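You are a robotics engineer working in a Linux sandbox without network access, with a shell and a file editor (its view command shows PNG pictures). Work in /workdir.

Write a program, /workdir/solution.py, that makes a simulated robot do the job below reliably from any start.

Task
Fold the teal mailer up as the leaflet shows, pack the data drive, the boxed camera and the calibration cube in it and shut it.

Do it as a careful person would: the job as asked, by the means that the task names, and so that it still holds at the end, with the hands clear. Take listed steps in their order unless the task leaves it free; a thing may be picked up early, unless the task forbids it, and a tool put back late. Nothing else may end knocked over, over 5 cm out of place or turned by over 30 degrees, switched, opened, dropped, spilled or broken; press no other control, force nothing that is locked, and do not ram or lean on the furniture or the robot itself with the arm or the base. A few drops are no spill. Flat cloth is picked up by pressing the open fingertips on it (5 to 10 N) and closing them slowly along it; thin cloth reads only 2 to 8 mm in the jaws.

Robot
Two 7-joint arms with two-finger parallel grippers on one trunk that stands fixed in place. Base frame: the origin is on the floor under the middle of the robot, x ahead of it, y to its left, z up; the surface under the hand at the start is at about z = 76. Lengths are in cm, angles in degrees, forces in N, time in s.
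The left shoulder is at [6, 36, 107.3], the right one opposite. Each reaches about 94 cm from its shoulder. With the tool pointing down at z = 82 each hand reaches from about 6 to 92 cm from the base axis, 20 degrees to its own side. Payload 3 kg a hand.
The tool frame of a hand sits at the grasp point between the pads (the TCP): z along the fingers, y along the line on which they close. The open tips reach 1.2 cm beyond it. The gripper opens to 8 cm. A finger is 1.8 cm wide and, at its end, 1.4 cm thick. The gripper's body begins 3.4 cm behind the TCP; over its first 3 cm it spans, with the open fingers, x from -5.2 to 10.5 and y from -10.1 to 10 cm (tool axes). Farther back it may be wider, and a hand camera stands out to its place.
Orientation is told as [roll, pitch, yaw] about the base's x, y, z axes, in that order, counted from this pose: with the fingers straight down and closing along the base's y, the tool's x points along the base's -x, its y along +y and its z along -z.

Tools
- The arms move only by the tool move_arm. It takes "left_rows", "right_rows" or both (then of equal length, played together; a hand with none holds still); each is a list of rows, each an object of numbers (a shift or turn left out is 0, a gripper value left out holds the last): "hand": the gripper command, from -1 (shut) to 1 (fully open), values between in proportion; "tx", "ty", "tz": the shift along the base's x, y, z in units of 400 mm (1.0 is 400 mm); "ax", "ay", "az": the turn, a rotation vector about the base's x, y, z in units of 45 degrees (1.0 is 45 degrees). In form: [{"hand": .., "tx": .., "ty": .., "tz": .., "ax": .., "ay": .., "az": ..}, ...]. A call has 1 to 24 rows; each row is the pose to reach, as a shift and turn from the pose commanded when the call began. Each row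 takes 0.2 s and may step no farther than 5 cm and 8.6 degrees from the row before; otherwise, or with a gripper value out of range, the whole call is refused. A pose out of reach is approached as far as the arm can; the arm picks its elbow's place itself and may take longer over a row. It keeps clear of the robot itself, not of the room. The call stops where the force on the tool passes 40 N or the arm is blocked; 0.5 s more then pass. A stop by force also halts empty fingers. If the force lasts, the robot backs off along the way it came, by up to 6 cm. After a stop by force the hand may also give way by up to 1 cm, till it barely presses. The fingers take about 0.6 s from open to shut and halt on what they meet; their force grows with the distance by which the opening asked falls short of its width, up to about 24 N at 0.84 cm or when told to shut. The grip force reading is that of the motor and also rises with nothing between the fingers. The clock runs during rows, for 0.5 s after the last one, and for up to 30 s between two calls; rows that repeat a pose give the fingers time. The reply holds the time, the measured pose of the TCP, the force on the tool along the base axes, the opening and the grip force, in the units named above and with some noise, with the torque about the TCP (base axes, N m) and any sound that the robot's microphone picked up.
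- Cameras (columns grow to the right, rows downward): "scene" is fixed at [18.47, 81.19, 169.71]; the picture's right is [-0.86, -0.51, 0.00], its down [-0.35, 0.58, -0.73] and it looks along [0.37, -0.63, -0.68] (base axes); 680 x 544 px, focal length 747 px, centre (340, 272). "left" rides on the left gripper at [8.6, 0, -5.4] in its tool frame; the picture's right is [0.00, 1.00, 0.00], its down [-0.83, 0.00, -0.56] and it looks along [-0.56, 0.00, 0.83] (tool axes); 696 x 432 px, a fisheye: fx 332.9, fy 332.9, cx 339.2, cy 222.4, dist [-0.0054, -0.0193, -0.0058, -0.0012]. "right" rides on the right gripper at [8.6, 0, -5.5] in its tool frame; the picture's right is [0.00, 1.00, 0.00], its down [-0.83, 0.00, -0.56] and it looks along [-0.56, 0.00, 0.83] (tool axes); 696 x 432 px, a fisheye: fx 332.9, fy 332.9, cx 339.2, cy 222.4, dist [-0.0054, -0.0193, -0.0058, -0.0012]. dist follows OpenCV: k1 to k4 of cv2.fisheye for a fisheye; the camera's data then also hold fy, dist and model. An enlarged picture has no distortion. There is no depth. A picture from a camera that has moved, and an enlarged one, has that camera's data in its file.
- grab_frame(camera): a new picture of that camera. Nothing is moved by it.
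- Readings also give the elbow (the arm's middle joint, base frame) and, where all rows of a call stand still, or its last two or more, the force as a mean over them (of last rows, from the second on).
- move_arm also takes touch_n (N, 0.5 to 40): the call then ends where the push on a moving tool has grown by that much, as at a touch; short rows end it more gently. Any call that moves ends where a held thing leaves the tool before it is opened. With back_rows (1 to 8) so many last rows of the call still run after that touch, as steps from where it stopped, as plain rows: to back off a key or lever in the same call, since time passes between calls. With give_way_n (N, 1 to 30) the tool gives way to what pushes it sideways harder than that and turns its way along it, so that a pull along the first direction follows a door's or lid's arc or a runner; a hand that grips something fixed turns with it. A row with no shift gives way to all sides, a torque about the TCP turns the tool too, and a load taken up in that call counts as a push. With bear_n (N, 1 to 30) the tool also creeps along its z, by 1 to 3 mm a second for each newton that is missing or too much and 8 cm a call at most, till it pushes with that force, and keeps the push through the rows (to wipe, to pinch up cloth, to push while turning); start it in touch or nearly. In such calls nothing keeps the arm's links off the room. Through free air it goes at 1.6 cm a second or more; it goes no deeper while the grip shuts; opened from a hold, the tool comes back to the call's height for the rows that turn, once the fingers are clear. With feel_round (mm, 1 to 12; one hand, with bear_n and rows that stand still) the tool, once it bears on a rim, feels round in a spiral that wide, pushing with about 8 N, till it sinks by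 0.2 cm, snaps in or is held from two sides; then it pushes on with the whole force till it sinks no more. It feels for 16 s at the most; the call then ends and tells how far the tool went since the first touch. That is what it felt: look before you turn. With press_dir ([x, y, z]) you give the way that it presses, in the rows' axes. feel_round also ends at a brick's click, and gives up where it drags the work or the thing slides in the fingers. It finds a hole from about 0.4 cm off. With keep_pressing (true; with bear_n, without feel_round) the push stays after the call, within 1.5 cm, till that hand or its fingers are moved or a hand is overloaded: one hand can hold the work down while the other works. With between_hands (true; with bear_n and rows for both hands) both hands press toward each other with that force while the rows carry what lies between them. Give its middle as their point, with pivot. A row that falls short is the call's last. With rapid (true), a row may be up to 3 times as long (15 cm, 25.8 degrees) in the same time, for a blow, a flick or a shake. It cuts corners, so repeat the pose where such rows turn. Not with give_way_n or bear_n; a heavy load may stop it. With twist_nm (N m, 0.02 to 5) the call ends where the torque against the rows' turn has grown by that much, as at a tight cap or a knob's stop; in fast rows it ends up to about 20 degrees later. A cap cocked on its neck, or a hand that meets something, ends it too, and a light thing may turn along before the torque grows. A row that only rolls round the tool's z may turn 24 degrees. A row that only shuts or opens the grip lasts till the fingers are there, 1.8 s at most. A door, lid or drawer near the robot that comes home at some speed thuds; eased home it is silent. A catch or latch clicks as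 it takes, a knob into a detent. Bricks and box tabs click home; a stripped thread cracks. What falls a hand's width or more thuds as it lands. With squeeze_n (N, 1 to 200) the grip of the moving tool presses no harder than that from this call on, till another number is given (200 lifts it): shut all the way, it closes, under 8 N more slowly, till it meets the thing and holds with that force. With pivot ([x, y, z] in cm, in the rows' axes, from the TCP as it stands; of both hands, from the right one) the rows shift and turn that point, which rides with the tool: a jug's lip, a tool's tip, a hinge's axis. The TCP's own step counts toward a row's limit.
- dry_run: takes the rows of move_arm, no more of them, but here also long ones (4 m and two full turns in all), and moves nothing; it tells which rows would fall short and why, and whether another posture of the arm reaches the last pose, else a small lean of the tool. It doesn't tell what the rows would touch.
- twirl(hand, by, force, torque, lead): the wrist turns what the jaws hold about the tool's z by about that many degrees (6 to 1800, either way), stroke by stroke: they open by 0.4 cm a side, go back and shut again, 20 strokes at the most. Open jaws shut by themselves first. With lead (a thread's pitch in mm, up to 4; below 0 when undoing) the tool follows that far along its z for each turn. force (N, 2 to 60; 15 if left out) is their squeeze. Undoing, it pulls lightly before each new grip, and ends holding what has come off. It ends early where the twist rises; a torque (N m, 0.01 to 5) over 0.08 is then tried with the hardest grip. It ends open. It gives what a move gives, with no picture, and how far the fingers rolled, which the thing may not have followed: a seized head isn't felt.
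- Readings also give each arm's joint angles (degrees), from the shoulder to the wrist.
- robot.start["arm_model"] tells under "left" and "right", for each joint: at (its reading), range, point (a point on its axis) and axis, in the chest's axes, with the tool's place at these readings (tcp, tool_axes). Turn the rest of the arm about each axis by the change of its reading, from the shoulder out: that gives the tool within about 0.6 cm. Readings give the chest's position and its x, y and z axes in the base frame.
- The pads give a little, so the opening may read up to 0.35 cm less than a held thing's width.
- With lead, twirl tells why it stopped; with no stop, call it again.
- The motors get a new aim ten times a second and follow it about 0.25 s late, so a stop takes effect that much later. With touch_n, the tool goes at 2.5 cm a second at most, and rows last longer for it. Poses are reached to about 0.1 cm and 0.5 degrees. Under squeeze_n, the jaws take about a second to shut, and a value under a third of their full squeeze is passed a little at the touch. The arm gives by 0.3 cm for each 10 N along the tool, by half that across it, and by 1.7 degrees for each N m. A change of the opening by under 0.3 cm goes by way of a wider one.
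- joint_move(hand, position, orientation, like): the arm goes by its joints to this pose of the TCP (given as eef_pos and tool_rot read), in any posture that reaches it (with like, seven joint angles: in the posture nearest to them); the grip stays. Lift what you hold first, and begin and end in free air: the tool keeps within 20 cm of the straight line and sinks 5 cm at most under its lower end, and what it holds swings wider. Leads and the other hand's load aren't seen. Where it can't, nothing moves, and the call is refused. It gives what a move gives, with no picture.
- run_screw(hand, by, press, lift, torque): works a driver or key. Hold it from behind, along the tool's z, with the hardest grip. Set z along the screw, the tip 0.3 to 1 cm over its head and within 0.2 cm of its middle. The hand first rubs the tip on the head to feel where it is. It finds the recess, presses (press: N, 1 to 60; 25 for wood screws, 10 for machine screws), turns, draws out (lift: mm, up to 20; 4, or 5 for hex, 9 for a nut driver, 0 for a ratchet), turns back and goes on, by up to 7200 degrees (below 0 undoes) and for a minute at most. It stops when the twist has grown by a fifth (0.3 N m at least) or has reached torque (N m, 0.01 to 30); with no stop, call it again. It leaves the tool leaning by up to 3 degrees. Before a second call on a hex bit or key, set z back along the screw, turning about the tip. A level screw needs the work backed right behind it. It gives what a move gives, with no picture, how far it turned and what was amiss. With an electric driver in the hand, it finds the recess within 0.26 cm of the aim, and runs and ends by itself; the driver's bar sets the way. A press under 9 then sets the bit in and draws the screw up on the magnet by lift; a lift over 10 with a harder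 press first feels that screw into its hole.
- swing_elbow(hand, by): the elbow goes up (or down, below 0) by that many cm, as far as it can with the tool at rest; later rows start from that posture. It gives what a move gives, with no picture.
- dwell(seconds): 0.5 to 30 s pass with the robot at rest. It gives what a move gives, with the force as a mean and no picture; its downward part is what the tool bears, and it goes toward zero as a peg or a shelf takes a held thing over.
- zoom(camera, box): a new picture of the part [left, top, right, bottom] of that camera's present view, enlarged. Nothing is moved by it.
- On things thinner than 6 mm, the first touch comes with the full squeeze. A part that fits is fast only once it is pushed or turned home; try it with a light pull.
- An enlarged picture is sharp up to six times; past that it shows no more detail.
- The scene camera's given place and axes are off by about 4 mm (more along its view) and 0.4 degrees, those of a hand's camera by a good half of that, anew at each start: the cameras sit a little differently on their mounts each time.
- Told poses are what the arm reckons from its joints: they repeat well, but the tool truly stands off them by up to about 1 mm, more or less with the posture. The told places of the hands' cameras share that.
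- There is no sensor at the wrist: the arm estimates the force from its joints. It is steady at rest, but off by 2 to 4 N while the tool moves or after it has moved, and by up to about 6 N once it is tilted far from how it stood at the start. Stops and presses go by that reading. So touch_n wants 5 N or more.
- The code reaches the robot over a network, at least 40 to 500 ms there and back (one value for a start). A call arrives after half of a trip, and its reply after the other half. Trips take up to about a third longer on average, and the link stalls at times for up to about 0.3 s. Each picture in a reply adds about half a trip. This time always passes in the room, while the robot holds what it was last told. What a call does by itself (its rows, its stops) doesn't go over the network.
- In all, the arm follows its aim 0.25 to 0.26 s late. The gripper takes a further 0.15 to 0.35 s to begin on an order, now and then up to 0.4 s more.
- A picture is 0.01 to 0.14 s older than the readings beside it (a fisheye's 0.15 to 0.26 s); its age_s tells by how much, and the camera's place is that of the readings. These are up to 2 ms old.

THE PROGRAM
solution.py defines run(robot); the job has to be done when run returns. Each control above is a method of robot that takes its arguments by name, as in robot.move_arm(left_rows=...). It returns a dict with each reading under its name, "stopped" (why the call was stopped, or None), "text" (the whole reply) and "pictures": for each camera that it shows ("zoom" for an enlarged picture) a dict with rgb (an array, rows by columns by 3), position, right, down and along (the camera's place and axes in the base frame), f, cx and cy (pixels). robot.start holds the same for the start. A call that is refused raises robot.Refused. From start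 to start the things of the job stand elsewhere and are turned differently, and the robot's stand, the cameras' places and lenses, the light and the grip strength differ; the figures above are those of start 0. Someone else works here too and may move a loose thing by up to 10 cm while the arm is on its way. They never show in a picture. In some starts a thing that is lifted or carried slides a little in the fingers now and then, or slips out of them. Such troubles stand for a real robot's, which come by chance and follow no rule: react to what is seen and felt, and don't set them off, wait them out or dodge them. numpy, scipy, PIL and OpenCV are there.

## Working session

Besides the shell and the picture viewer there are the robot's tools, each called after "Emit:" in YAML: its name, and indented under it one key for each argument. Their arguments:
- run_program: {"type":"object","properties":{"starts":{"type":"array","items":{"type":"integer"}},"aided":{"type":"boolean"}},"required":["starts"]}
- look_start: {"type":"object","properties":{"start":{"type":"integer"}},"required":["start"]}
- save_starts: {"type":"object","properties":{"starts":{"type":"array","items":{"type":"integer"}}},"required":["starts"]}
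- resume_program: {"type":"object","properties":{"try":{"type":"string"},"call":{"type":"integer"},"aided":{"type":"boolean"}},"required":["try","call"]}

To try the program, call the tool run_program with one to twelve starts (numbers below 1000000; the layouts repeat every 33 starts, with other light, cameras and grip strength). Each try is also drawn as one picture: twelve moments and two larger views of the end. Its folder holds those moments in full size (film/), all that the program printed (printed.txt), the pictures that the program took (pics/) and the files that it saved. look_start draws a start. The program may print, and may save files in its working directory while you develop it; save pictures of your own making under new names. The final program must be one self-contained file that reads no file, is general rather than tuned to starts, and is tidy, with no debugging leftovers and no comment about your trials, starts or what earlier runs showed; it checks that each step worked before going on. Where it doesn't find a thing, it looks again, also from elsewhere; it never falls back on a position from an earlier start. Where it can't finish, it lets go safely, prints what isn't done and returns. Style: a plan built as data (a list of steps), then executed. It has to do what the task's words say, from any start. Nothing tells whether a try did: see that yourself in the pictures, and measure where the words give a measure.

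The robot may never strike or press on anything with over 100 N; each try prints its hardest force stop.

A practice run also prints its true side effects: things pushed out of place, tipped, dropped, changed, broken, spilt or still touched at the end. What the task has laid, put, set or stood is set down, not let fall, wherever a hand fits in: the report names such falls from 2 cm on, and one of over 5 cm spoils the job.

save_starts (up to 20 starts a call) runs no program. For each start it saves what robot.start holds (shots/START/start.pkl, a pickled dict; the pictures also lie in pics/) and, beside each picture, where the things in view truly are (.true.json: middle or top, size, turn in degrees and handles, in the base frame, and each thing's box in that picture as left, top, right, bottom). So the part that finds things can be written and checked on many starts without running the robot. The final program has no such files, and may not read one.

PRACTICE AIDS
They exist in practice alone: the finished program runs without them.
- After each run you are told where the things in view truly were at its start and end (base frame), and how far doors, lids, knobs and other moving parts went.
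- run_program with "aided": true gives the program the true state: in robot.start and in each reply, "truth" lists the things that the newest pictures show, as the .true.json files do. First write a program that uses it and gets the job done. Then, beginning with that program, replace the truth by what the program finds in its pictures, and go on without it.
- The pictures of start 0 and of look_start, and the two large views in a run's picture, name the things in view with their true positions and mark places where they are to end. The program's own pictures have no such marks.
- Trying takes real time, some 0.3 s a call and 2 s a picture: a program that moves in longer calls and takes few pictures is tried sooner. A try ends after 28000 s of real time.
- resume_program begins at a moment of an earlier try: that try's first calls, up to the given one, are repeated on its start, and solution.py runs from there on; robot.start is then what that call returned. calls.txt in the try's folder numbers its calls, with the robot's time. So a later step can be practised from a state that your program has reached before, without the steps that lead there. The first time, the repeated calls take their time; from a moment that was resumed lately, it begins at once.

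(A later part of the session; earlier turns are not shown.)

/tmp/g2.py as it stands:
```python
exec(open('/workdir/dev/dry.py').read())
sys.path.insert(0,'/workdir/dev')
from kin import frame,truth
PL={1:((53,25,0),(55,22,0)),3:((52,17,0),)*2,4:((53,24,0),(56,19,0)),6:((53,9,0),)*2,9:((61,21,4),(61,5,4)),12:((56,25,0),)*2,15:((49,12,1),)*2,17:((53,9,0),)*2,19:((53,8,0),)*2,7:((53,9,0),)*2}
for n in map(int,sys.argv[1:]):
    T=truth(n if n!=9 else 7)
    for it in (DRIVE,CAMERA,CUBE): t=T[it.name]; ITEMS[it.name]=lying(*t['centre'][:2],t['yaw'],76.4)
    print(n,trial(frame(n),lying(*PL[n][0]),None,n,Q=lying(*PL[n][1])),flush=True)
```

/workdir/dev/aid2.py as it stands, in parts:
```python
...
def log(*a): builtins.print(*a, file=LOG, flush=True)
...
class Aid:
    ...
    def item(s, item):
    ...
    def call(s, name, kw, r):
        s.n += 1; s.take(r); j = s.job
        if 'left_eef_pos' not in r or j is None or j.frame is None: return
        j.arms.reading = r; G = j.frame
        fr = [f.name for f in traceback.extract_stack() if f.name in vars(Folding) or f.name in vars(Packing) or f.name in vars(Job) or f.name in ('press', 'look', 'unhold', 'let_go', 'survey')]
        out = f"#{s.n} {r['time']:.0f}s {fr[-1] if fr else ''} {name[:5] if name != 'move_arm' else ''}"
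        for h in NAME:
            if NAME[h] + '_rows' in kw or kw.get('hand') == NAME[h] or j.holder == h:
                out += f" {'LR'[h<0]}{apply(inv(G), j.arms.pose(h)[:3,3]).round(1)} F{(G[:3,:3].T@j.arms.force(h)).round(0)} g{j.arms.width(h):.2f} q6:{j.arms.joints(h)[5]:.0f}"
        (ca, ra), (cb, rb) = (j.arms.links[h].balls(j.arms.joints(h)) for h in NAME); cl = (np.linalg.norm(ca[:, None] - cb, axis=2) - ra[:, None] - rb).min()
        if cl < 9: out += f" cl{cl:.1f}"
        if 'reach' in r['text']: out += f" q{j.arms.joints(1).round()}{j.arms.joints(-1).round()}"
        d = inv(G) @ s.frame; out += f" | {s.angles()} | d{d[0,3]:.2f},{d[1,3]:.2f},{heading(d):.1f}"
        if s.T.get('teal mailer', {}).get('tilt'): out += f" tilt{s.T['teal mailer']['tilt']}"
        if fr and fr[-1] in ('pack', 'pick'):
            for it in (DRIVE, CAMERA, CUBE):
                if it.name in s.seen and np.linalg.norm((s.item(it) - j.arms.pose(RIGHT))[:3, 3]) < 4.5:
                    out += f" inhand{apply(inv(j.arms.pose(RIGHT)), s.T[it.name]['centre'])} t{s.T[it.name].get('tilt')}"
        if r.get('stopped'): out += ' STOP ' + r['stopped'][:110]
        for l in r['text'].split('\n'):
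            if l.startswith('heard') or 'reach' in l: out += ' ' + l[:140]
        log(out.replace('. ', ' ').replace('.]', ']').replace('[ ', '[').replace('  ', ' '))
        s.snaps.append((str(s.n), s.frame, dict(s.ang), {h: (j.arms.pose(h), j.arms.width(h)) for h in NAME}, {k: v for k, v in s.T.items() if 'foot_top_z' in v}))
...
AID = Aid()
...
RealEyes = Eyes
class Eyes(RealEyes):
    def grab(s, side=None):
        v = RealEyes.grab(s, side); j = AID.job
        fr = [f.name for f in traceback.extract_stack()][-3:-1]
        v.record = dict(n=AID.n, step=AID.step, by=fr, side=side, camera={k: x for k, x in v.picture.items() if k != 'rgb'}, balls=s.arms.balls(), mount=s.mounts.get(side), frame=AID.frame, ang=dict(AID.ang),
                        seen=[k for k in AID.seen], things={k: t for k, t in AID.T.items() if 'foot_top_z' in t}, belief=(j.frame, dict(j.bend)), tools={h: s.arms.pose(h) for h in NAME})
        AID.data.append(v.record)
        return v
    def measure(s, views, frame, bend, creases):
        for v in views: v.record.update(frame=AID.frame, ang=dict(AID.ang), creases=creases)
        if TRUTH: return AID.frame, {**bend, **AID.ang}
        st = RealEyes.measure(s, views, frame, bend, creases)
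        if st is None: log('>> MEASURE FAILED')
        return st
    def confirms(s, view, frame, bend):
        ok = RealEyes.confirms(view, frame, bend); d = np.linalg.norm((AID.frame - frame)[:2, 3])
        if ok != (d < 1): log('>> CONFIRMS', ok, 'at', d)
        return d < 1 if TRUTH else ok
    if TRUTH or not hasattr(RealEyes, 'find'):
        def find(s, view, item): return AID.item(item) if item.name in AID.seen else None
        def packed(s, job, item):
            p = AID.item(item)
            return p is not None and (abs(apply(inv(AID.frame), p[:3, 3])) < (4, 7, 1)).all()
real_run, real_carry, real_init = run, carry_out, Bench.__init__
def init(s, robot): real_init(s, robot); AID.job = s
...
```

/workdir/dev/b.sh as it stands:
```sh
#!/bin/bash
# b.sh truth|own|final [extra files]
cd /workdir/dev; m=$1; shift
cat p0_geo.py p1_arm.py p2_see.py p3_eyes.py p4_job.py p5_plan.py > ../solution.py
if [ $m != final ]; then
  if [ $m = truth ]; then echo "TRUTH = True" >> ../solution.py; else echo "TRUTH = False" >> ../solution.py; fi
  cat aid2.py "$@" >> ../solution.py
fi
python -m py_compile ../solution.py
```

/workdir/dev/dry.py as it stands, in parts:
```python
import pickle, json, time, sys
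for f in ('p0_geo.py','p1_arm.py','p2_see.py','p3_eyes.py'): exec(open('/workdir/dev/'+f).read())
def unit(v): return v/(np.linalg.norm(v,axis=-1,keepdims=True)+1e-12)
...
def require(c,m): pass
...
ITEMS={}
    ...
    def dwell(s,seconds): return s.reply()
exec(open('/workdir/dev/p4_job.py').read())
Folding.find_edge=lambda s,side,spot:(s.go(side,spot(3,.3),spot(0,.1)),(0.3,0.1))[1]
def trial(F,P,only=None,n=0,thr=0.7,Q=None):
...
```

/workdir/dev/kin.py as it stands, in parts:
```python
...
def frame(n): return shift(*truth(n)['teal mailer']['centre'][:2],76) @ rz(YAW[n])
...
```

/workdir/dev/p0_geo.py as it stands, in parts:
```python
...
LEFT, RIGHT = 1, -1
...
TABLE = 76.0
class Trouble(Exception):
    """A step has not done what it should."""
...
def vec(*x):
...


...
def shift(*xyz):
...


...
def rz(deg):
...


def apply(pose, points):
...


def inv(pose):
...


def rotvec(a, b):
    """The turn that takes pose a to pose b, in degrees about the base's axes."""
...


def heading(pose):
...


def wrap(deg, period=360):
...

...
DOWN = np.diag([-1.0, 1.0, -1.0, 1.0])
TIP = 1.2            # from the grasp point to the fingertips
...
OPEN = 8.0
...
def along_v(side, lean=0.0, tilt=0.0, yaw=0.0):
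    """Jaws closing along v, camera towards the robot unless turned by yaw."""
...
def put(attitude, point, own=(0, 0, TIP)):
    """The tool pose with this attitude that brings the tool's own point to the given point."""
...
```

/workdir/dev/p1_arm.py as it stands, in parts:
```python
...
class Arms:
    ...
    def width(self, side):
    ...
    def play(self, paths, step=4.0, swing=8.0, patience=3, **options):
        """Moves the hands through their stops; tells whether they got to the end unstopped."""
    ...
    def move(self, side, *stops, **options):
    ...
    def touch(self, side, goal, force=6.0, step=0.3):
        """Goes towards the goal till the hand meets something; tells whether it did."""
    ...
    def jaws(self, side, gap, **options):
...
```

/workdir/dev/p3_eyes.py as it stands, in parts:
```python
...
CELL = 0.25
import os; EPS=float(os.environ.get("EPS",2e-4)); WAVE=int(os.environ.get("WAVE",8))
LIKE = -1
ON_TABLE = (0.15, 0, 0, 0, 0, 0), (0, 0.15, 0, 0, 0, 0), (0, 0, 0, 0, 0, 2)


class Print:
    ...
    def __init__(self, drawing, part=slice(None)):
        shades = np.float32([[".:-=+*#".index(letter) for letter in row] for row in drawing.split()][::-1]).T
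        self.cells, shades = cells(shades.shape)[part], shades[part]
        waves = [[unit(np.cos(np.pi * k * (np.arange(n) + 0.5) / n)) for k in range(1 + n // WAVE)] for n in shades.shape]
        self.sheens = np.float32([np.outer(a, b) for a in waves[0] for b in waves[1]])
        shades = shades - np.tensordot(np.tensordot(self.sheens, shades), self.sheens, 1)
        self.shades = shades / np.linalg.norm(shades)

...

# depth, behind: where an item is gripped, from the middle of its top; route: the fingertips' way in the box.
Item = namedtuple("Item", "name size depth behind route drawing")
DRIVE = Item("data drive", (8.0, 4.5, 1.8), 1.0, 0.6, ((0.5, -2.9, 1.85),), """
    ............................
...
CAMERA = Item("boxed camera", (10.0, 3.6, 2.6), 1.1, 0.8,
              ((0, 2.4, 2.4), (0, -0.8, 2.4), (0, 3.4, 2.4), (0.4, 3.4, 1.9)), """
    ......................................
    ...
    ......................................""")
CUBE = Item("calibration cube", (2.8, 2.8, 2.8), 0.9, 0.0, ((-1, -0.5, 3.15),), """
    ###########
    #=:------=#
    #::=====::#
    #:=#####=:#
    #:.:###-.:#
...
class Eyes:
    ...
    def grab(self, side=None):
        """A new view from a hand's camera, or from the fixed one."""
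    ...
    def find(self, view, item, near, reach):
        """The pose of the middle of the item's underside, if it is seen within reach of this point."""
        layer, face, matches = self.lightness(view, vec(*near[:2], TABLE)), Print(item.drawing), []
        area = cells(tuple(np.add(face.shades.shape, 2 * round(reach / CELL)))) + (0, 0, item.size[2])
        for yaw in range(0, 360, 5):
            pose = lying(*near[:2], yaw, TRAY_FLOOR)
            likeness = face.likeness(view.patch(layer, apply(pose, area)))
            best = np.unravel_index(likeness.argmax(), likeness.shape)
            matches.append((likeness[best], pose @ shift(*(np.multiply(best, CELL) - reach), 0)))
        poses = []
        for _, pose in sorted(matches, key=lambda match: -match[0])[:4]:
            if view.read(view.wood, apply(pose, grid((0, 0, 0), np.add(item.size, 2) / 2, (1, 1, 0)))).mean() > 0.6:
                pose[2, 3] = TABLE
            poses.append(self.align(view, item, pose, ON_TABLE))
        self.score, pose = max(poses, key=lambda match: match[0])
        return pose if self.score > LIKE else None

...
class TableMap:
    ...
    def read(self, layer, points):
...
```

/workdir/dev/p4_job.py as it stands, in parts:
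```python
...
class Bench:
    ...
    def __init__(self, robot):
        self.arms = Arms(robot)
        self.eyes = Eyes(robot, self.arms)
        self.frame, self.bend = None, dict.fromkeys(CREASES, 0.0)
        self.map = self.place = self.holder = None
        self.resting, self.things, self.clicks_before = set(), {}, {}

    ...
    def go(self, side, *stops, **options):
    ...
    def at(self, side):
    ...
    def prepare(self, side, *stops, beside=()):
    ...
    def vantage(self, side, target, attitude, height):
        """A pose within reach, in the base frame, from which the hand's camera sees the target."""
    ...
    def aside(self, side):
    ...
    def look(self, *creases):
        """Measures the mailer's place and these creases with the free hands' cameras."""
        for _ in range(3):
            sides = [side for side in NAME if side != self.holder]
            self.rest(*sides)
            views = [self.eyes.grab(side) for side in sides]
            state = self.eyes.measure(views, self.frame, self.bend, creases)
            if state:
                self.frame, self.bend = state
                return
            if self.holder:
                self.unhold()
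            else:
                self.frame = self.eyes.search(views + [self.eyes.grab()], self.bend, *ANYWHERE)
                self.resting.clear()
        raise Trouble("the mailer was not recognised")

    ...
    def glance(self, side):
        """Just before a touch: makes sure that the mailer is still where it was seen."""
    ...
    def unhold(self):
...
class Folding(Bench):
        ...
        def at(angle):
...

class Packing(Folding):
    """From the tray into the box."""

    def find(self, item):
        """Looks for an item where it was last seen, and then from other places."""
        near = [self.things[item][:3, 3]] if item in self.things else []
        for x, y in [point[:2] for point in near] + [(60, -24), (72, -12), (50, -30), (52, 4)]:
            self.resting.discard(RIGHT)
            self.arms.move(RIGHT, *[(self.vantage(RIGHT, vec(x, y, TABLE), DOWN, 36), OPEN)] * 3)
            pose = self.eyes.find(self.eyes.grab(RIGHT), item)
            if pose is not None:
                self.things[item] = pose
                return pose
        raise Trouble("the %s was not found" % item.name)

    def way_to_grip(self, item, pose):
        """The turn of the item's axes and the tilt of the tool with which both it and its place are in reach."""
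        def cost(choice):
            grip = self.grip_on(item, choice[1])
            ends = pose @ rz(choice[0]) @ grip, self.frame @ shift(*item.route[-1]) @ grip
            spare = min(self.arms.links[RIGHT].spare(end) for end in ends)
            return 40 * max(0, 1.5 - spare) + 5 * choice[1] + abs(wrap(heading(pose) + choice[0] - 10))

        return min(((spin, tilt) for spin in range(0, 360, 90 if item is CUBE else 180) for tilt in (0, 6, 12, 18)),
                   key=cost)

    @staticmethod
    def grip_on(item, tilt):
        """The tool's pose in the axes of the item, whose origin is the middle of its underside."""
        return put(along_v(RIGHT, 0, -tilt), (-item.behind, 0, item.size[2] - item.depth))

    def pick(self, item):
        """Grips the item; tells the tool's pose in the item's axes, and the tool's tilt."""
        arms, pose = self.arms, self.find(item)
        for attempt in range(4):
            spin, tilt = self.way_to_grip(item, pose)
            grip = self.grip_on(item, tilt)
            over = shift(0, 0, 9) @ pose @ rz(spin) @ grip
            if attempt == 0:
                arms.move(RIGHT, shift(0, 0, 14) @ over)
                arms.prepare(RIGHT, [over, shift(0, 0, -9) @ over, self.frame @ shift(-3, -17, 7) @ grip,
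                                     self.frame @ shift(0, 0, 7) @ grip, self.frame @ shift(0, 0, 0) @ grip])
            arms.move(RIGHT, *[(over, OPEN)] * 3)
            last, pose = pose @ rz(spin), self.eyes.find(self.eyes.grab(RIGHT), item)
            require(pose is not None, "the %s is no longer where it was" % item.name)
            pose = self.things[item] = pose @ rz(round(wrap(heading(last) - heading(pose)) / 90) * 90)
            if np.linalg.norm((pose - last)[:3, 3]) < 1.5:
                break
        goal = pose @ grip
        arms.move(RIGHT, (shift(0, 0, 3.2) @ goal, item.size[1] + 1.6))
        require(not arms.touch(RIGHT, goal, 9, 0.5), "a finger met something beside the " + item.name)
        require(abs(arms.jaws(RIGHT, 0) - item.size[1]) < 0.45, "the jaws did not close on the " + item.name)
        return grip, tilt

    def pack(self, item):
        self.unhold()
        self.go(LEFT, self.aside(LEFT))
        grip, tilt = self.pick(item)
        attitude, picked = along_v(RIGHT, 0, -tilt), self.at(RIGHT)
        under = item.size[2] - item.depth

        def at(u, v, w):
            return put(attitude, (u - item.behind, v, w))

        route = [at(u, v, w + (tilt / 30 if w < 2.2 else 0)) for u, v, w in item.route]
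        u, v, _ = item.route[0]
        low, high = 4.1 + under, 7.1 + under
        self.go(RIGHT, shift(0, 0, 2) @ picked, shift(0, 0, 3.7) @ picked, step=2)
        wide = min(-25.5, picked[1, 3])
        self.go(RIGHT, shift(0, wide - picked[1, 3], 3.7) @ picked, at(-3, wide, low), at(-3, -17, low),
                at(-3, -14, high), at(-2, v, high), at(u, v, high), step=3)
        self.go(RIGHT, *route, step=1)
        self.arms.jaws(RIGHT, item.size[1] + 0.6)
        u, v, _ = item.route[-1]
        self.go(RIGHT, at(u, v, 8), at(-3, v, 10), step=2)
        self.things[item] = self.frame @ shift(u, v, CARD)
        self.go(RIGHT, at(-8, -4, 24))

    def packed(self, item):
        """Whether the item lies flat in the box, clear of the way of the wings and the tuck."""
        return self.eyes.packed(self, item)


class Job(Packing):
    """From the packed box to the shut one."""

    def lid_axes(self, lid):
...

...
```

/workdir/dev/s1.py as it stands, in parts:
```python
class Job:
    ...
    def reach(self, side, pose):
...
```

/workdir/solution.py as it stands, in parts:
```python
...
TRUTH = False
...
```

```bash
cd /workdir/dev; python - <<'E'
s=open('p3_eyes.py').read()
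s=s.replace('''LIKE = -1
ON_TABLE = (0.15, 0, 0, 0, 0, 0), (0, 0.15, 0, 0, 0, 0), (0, 0, 0, 0, 0, 2)
''','''ON_TABLE = (0.15, 0, 0, 0, 0, 0), (0, 0.15, 0, 0, 0, 0), (0, 0, 0, 0, 0, 2)      # ways for an item to move
IN_JAWS = (0.15, 0, 0, 0, 0, 0), (0, 0, 0.15, 0, 0, 0), (0, 0, 0, 0, 2, 0)
''')
s=s.replace('import os; EPS=float(os.environ.get("EPS",2e-4)); WAVE=int(os.environ.get("WAVE",8))\n','').replace('n // WAVE','n // 10').replace('+ EPS','+ 2e-4')
s=s.replace('''# depth, behind: where an item is gripped, from the middle of its top; route: the fingertips' way in the box.
Item = namedtuple("Item", "name size depth behind route drawing")''','''# depth, behind: where an item is gripped, from the middle of its top; route: its underside's way in the box;
# like: the correlation that its print has with a picture of it at the least.
Item = namedtuple("Item", "name size depth behind route like drawing")''')
s=s.replace('((0.5, -2.9, 1.85),), """','((0.5, -2.9, 1.05),), 0.92, """').replace('((0, 2.4, 2.4), (0, -0.8, 2.4), (0, 3.4, 2.4), (0.4, 3.4, 1.9)), """','((0, 2.4, 0.9), (0, -0.8, 0.9), (0, 3.4, 0.9), (0.4, 3.4, 0.4)), 0.755, """').replace('((-1, -0.5, 3.15),), """','((-1, -0.5, 1.25),), 0.75, """')
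s=s.replace('''        self.score, pose = max(poses, key=lambda match: match[0])
        return pose if self.score > LIKE else None''','''        self.score, pose = max(poses, key=lambda match: match[0])
        return pose if self.score > item.like else None''')
open('p3_eyes.py','w').write(s)
s=open('p4_job.py').read()
a=s.index('class Packing('); b=s.index('class Job(')
s=s[:a]+'''class Packing(Folding):
    """From the tray into the box."""

    def find(self, item):
        """Looks for an item where it was last seen, and then from other places."""
        near = [self.things[item][:2, 3]] if item in self.things else []
        for x, y in near + [(60, -22), (50, -30), (72, -12), (52, 4)]:
            self.resting.discard(RIGHT)
            self.arms.move(RIGHT, *[(self.vantage(RIGHT, vec(x, y, TABLE), DOWN, 36), OPEN)] * 3)
            pose = self.eyes.find(self.eyes.grab(RIGHT), item, (x + 3, y), 24)
            if pose is not None:
                self.things[item] = pose
                return pose
        raise Trouble("the %s was not found" % item.name)

    def way_to_grip(self, item, pose):
        """The turn of the item's axes and the tilt of the tool with which both it and its place are in reach."""
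        def cost(choice):
            grip = self.grip_on(item, choice[1])
            ends = pose @ rz(choice[0]) @ grip, self.frame @ shift(*item.route[-1]) @ grip
            spare = min(self.arms.links[RIGHT].spare(end) for end in ends)
            return 40 * max(0, 1.5 - spare) + 5 * choice[1] + abs(wrap(heading(pose) + choice[0] - 10))

        return min(((spin, tilt) for spin in range(0, 360, 90 if item is CUBE else 180) for tilt in (0, 6, 12, 18)),
                   key=cost)

    @staticmethod
    def grip_on(item, tilt):
        """The tool's pose in the axes of the item, whose origin is the middle of its underside."""
        return put(along_v(RIGHT, 0, -tilt), (-item.behind, 0, item.size[2] - item.depth))

    def holds(self, item):
        return abs(self.arms.width(RIGHT) - item.size[1]) < 0.45

    def pick(self, item):
        """Grips the item; tells by how much its axes were turned for that, and the tool's pose in those axes."""
        arms, pose = self.arms, self.find(item)
        for attempt in range(4):
            spin, tilt = self.way_to_grip(item, pose)
            grip = self.grip_on(item, tilt)
            over = shift(0, 0, 9) @ pose @ rz(spin) @ grip
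            if attempt == 0:
                arms.move(RIGHT, shift(0, 0, 14) @ over)
                arms.prepare(RIGHT, [over, shift(0, 0, -9) @ over, self.frame @ shift(-3, -17, 7) @ grip,
                                     self.frame @ shift(0, 0, 7) @ grip, self.frame @ grip])
            arms.move(RIGHT, *[(over, OPEN)] * 3)
            last, pose = pose, self.eyes.find(self.eyes.grab(RIGHT), item, pose[:2, 3], 11)
            require(pose is not None, "the %s is no longer where it was" % item.name)
            spin += round(wrap(heading(last) - heading(pose)) / 180) * 180
            self.things[item] = pose
            if np.linalg.norm((pose - last)[:3, 3]) < 1.5:
                break
        goal = pose @ rz(spin) @ grip
        arms.move(RIGHT, (shift(0, 0, 3.2) @ goal, item.size[1] + 1.6))
        require(not arms.touch(RIGHT, goal, 9, 0.5), "a finger met something beside the " + item.name)
        arms.jaws(RIGHT, 0)
        require(self.holds(item), "the jaws did not close on the " + item.name)
        return spin, grip

    def seat(self, item, spin, grip):
        """The tool's pose in the item's turned axes, as the hand's camera now shows it."""
        self.go(RIGHT, *[self.at(RIGHT)] * 2)
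        view, tool = self.eyes.grab(RIGHT), self.arms.pose(RIGHT)
        pose = self.eyes.held(view, item, tool @ inv(grip), spin)
        require(pose is not None and self.holds(item), "the %s has slid in the jaws" % item.name)
        return inv(pose) @ tool

    def pack(self, item):
        self.unhold()
        self.go(LEFT, self.aside(LEFT))
        spin, grip = self.pick(item)
        picked, (u, v, _) = self.at(RIGHT), item.route[0]
        wide, high = min(-25.5, picked[1, 3]), 7.1
        way = [picked, shift(0, 0, 3.7) @ picked, shift(0, wide - picked[1, 3], 3.7) @ picked]
        way += [shift(*point) @ grip for point in ((-3, wide, 4.1), (-3, -17, 4.1), (-3, -14, high), (-2, v, high))]
        try:
            self.go(RIGHT, way[1], step=2)
            self.seat(item, spin, grip)
            self.go(RIGHT, *way[2:], step=3)
            self.glance(LEFT)
            for _ in range(3):
                grip = self.seat(item, spin, grip)
                route = [shift(u, v, high) @ grip] + [self.above_walls(shift(*point) @ grip) for point in item.route]
                self.go(RIGHT, route[0])
                if not self.arms.touch(RIGHT, self.frame @ route[1], 10, 0.5):
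                    break
                self.arms.aim[RIGHT] = self.arms.pose(RIGHT)
                self.go(RIGHT, route[0], step=2)
            else:
                raise Trouble("the %s does not go into the box" % item.name)
        except Trouble:
            self.put_back(item, way)
            raise
        self.go(RIGHT, *route[1:], step=1)
        self.arms.jaws(RIGHT, item.size[1] + 0.6)
        self.things[item] = self.frame @ shift(*item.route[-1])
        self.go(RIGHT, shift(0, 0, 6) @ route[-1], shift(-3, 0, 8) @ route[-1], step=2)
        self.go(RIGHT, shift(-8, -4, 22) @ grip)

    @staticmethod
    def above_walls(pose):
        """This pose of the tool, raised if the gripper's body would be down on the walls."""
        return shift(0, 0, max(0, 1.85 + abs(pose[2, 0]) * 2 - apply(pose, (0, 0, TIP))[2])) @ pose

    def put_back(self, item, way):
        """Takes the item back the way that it came and sets it down, if it is still in the jaws."""
        self.arms.aim[RIGHT] = self.arms.pose(RIGHT)
        if self.holds(item):
            reached = np.argmin([np.linalg.norm((stop - self.at(RIGHT))[:3, 3]) for stop in way[1:]]) + 1
            self.go(RIGHT, *way[reached:0:-1], step=3)
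            self.arms.touch(RIGHT, self.frame @ way[0], 8, 0.5)
        self.things[item] = self.arms.pose(RIGHT)

    def packed(self, item):
        """Whether the last look showed the item in the box."""
        poses = (self.eyes.find(view, item, self.frame[:2, 3], 8) for view in self.views)
        return any(pose is not None and (abs(apply(inv(self.frame), pose[:3, 3])[:2]) < (4.5, 7.5)).all()
                   for pose in poses)


'''+s[b:]
s=s.replace('''            views = [self.eyes.grab(side) for side in sides]
            state''','''            views = self.views = [self.eyes.grab(side) for side in sides]
            state''').replace("self.resting, self.things, self.clicks_before = set(), {}, {}","self.resting, self.views, self.things, self.clicks_before = set(), [], {}, {}")
open('p4_job.py','w').write(s)
s=open('aid2.py').read()
a=s.index("    if TRUTH or not hasattr"); b=s.index('real_run, real_carry')
s=s[:a]+'''    def find(s, view, item, near, reach):
        p = RealEyes.find(s, view, item, near, reach); T = AID.item(item)
        if p is not None and T is not None:
            d = inv(T) @ p; log('   find', item.name, reach, round(s.score, 2), d[:3, 3], round(wrap(heading(d), 180), 1))
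            if np.linalg.norm(d[:2, 3]) > 0.6: log('>> FOUND OFF', item.name, reach, s.score, d[:3, 3])
        else: log('   find', item.name, reach, round(s.score, 2), p is not None)
        return p
    def held(s, view, item, pose, spin):
        view.record.update(held=(item.name, pose, spin))
        if not hasattr(RealEyes, 'held'): return pose
        p = RealEyes.held(s, view, item, pose, spin)
        if p is not None: d = inv(pose) @ p; log('   held', round(s.score, 2), d[:3, 3], rotvec(np.eye(4), d))
        else: log('>> HELD LOST', s.score)
        return p
'''+s[b:]
s=s.replace("('pack', 'pick'):","('pack', 'pick', 'seat', 'put_back'):")
open('aid2.py','w').write(s)
E
cat dry.py g2.py; grep -n "w + (tilt" -r old 2>/dev/null | head -2
```

```text
import pickle, json, time, sys
for f in ('p0_geo.py','p1_arm.py','p2_see.py','p3_eyes.py'): exec(open('/workdir/dev/'+f).read())
def unit(v): return v/(np.linalg.norm(v,axis=-1,keepdims=True)+1e-12)
np.set_printoptions(precision=1,suppress=True,linewidth=190)
CREASES=[k for k in PANELS if k!='base']
def require(c,m): pass
class Eyes:
    def __init__(s,*a): pass
    def grab(s,*a): pass
    def measure(s,v,f,b,c): return f,b
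    def confirms(s,*a): return True
    def find(s,v,item): return ITEMS[item.name]
ITEMS={}
class Map:
    def __init__(s,P): s.P=P
    def best_place(s,*a): return s.P
class Fake:
    class Refused(Exception): pass
    def __init__(s,n=0):
        s.start=dict(pickle.load(open(f'/workdir/shots/{n}/start.pkl','rb')))
        s.K={h:Linkage(s.start['arm_model'][NAME[h]],s.start['chest position']) for h in NAME}
        s.q={h:vec(*s.start[NAME[h]+'_joint angles']) for h in NAME}; s.T={h:s.K[h].forward(s.q[h])[0] for h in NAME}; s.g={h:8. for h in NAME}; s.reset()
    def reset(s): s.w={h:np.zeros(6) for h in NAME}; s.sp={h:99 for h in NAME}; s.jm=0
    def reply(s,stopped=None):
        r={'stopped':stopped,'text':'heard: click, click'}
        for h,n in NAME.items():
            r[n+'_eef_pos']=s.T[h][:3,3]; r[n+'_tool_rot']=Rotation.from_matrix((s.T[h]@inv(DOWN))[:3,:3]).as_euler('xyz',degrees=True)
            r[n+'_contact_force']=(0,0,0); r[n+'_grip_width']=s.g[h]; r[n+'_joint angles']=s.q[h]
        return r
    def move_arm(s,left_rows=(),right_rows=(),touch_n=None,**kw):
        R={1:left_rows,-1:right_rows}; T0=dict(s.T); n=max(map(len,R.values()))
        for i in range(n if not touch_n else max(1,round(n*.55))):
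            for h,rows in R.items():
                if not rows: continue
                r=rows[i]; s.T[h]=shift(r['tx']*40,r['ty']*40,r['tz']*40)@turn((r['ax'],r['ay'],r['az']),45,T0[h][:3,3])@T0[h]; s.g[h]=r['hand']*4+4
                s.q[h]=s.K[h].follow(s.q[h],s.T[h]); s.w[h]=np.maximum(s.w[h],s.K[h].strain(s.q[h],s.T[h],s.K[-h].balls(s.q[-h]))); s.sp[h]=min(s.sp[h],s.K[h].spare(s.T[h]))
        return s.reply('touch' if touch_n else None)
    def joint_move(s,hand,like,**kw):
        h=1 if hand=='left' else -1; s.jm=max(s.jm,abs(vec(*like)-s.q[h]).max()); s.q[h]=vec(*like); return s.reply()
    def dwell(s,seconds): return s.reply()
exec(open('/workdir/dev/p4_job.py').read())
Folding.find_edge=lambda s,side,spot:(s.go(side,spot(3,.3),spot(0,.1)),(0.3,0.1))[1]
def trial(F,P,only=None,n=0,thr=0.7,Q=None):
    R=Fake(n); j=Job(R); j.frame=F; j.place=P; j.map=Map(P); j.look(); out=''
    steps=[('tip',j.tip_base),('fw',j.front_wall),('bw',j.back_wall)]+[(f'e{w[0]}{"LR"[s<0]}',lambda s=s,w=w:j.ear(s,w)) for s in (-1,1) for w in ('back','front')]+[('rb',j.right_back_wall),('sL',lambda:j.side_wall(1)),('sR',lambda:j.side_wall(-1)),('fe',j.fetch),('pd',lambda:j.pack(DRIVE)),('pc',lambda:j.pack(CAMERA)),('pk',lambda:j.pack(CUBE)),('wL',lambda:j.wing(1)),('wR',lambda:j.wing(-1)),('tu',j.tuck),('sh',j.shut)]
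    for k,f in steps:
        if only and k not in only: continue
        if k=='fe' and Q is not None: j.place=Q
        if k=='rb': j.bend['back']=76
        if k=='fw' and j.bend['back']==0: j.bend.update(front=45,back=28)
        if k[0]=='w': j.bend['back']=86
        R.reset(); f(); j.look()
        for h in NAME:
            bad=[f'{n}{x:.1f}' for n,x in zip(('miss','lim','q6','arm','trunk','table'),R.w[h]) if x>thr]
            if bad or R.sp[h]<1: out+=f' {k}{"LR"[h<0].lower()}:'+','.join(bad)+(f',sp{R.sp[h]:.1f}' if R.sp[h]<1 else '')
    return out
exec(open('/workdir/dev/dry.py').read())
import glob
from multiprocessing import Pool
def one(n):
    run=sorted(glob.glob(f'/workdir/runs/06[0-3]_start{n}'))[-1]
    S=pickle.load(open(run+'/states.pkl','rb')); st=[v for k,v in S.items() if 'break' in k][0]
    M=TableMap.__new__(TableMap); M.__dict__.update(st['map']); F=st['aid'][2]; t=time.time(); P=M.best_place(F,BLANK); t=time.time()-t; Q=M.best_place(P,BOX)
    off=inv(Q)@P
    if not(np.linalg.norm(off[:2,3])>3.5 or abs(heading(off))>7): Q=P
    T={}
    for f in glob.glob(f'/workdir/shots/{n}/pics/*.true.json'): T.update({t['name']:t for t in json.load(open(f))['things']})
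    for it in (DRIVE,CAMERA,CUBE): x=T[it.name]; ITEMS[it.name]=lying(*x['centre'][:2],x['yaw'],76.4)
    f=lambda P:'(%.0f,%.0f,%.0f)'%(*P[:2,3],heading(P))
    return f'{n} {f(F)}{f(P)}{f(Q)} {t:.1f}s'+trial(F,P,ONLY,n,THR,Q=Q),mapim(M,[(F,(0,255,0)),(P,(0,255,255))])
def mapim(M,frames=(),pts=None):
    im=np.dstack([np.clip(M.room*25,0,255),np.clip(M.inward*60,0,120),(M.room==0)*200]).astype(np.uint8); im=cv2.resize(im,None,fx=1.2,fy=1.2)
    for F,col in frames:
        for _,_,_,o in PANELS.values():
            c=(apply(F,[(*p,0) for p in o])[:,:2]-M.CORNER)/M.CELL*1.2; cv2.polylines(im,[c[:,::-1].astype(np.int32)],True,col,1)
    return im[::-1,::-1][10:-10,:290].copy()
ONLY=None; THR=0.55
if __name__=='__main__':
    N=list(map(int,sys.argv[1:])) or range(19); ims=[]
    with Pool(2) as p:
        for s,im in p.imap(one,N): print(s,flush=True); ims.append(im)
    while len(ims)%5: ims.append(ims[0]*0)
    cv2.imwrite('/tmp/m.png',np.vstack([np.hstack(ims[i:i+5]) for i in range(0,len(ims),5)]))
```

```bash
cd /workdir/dev; python - <<'E'
s=open('dry.py').read()
s=s.replace("    def find(s,v,item): return ITEMS[item.name]","    def find(s,v,item,*a): return ITEMS[item.name]\n    def held(s,v,item,pose,spin): return pose")
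s=s.replace("def trial(","Packing.holds=lambda s,i:True\nArms.touch=lambda s,side,goal,force=6,step=.3:s.play({side:[goal]},step=step) and False\ndef trial(")
open('dry.py','w').write(s)
E
export OMP_NUM_THREADS=1; python g2.py 3 9 12; ./b.sh own
```

```text
3 (59,31,-23)(52,17,0)(52,17,0) 2.3s sLr:arm0.6 sRl:arm0.6
9 (64,15,5)(61,18,4)(60,9,0) 1.8s sLr:arm0.6 sRl:arm0.6
12 (67,30,4)(55,23,0)(55,23,0) 1.2s tipr:,sp0.4 sLr:arm0.6 sRl:arm0.6
```

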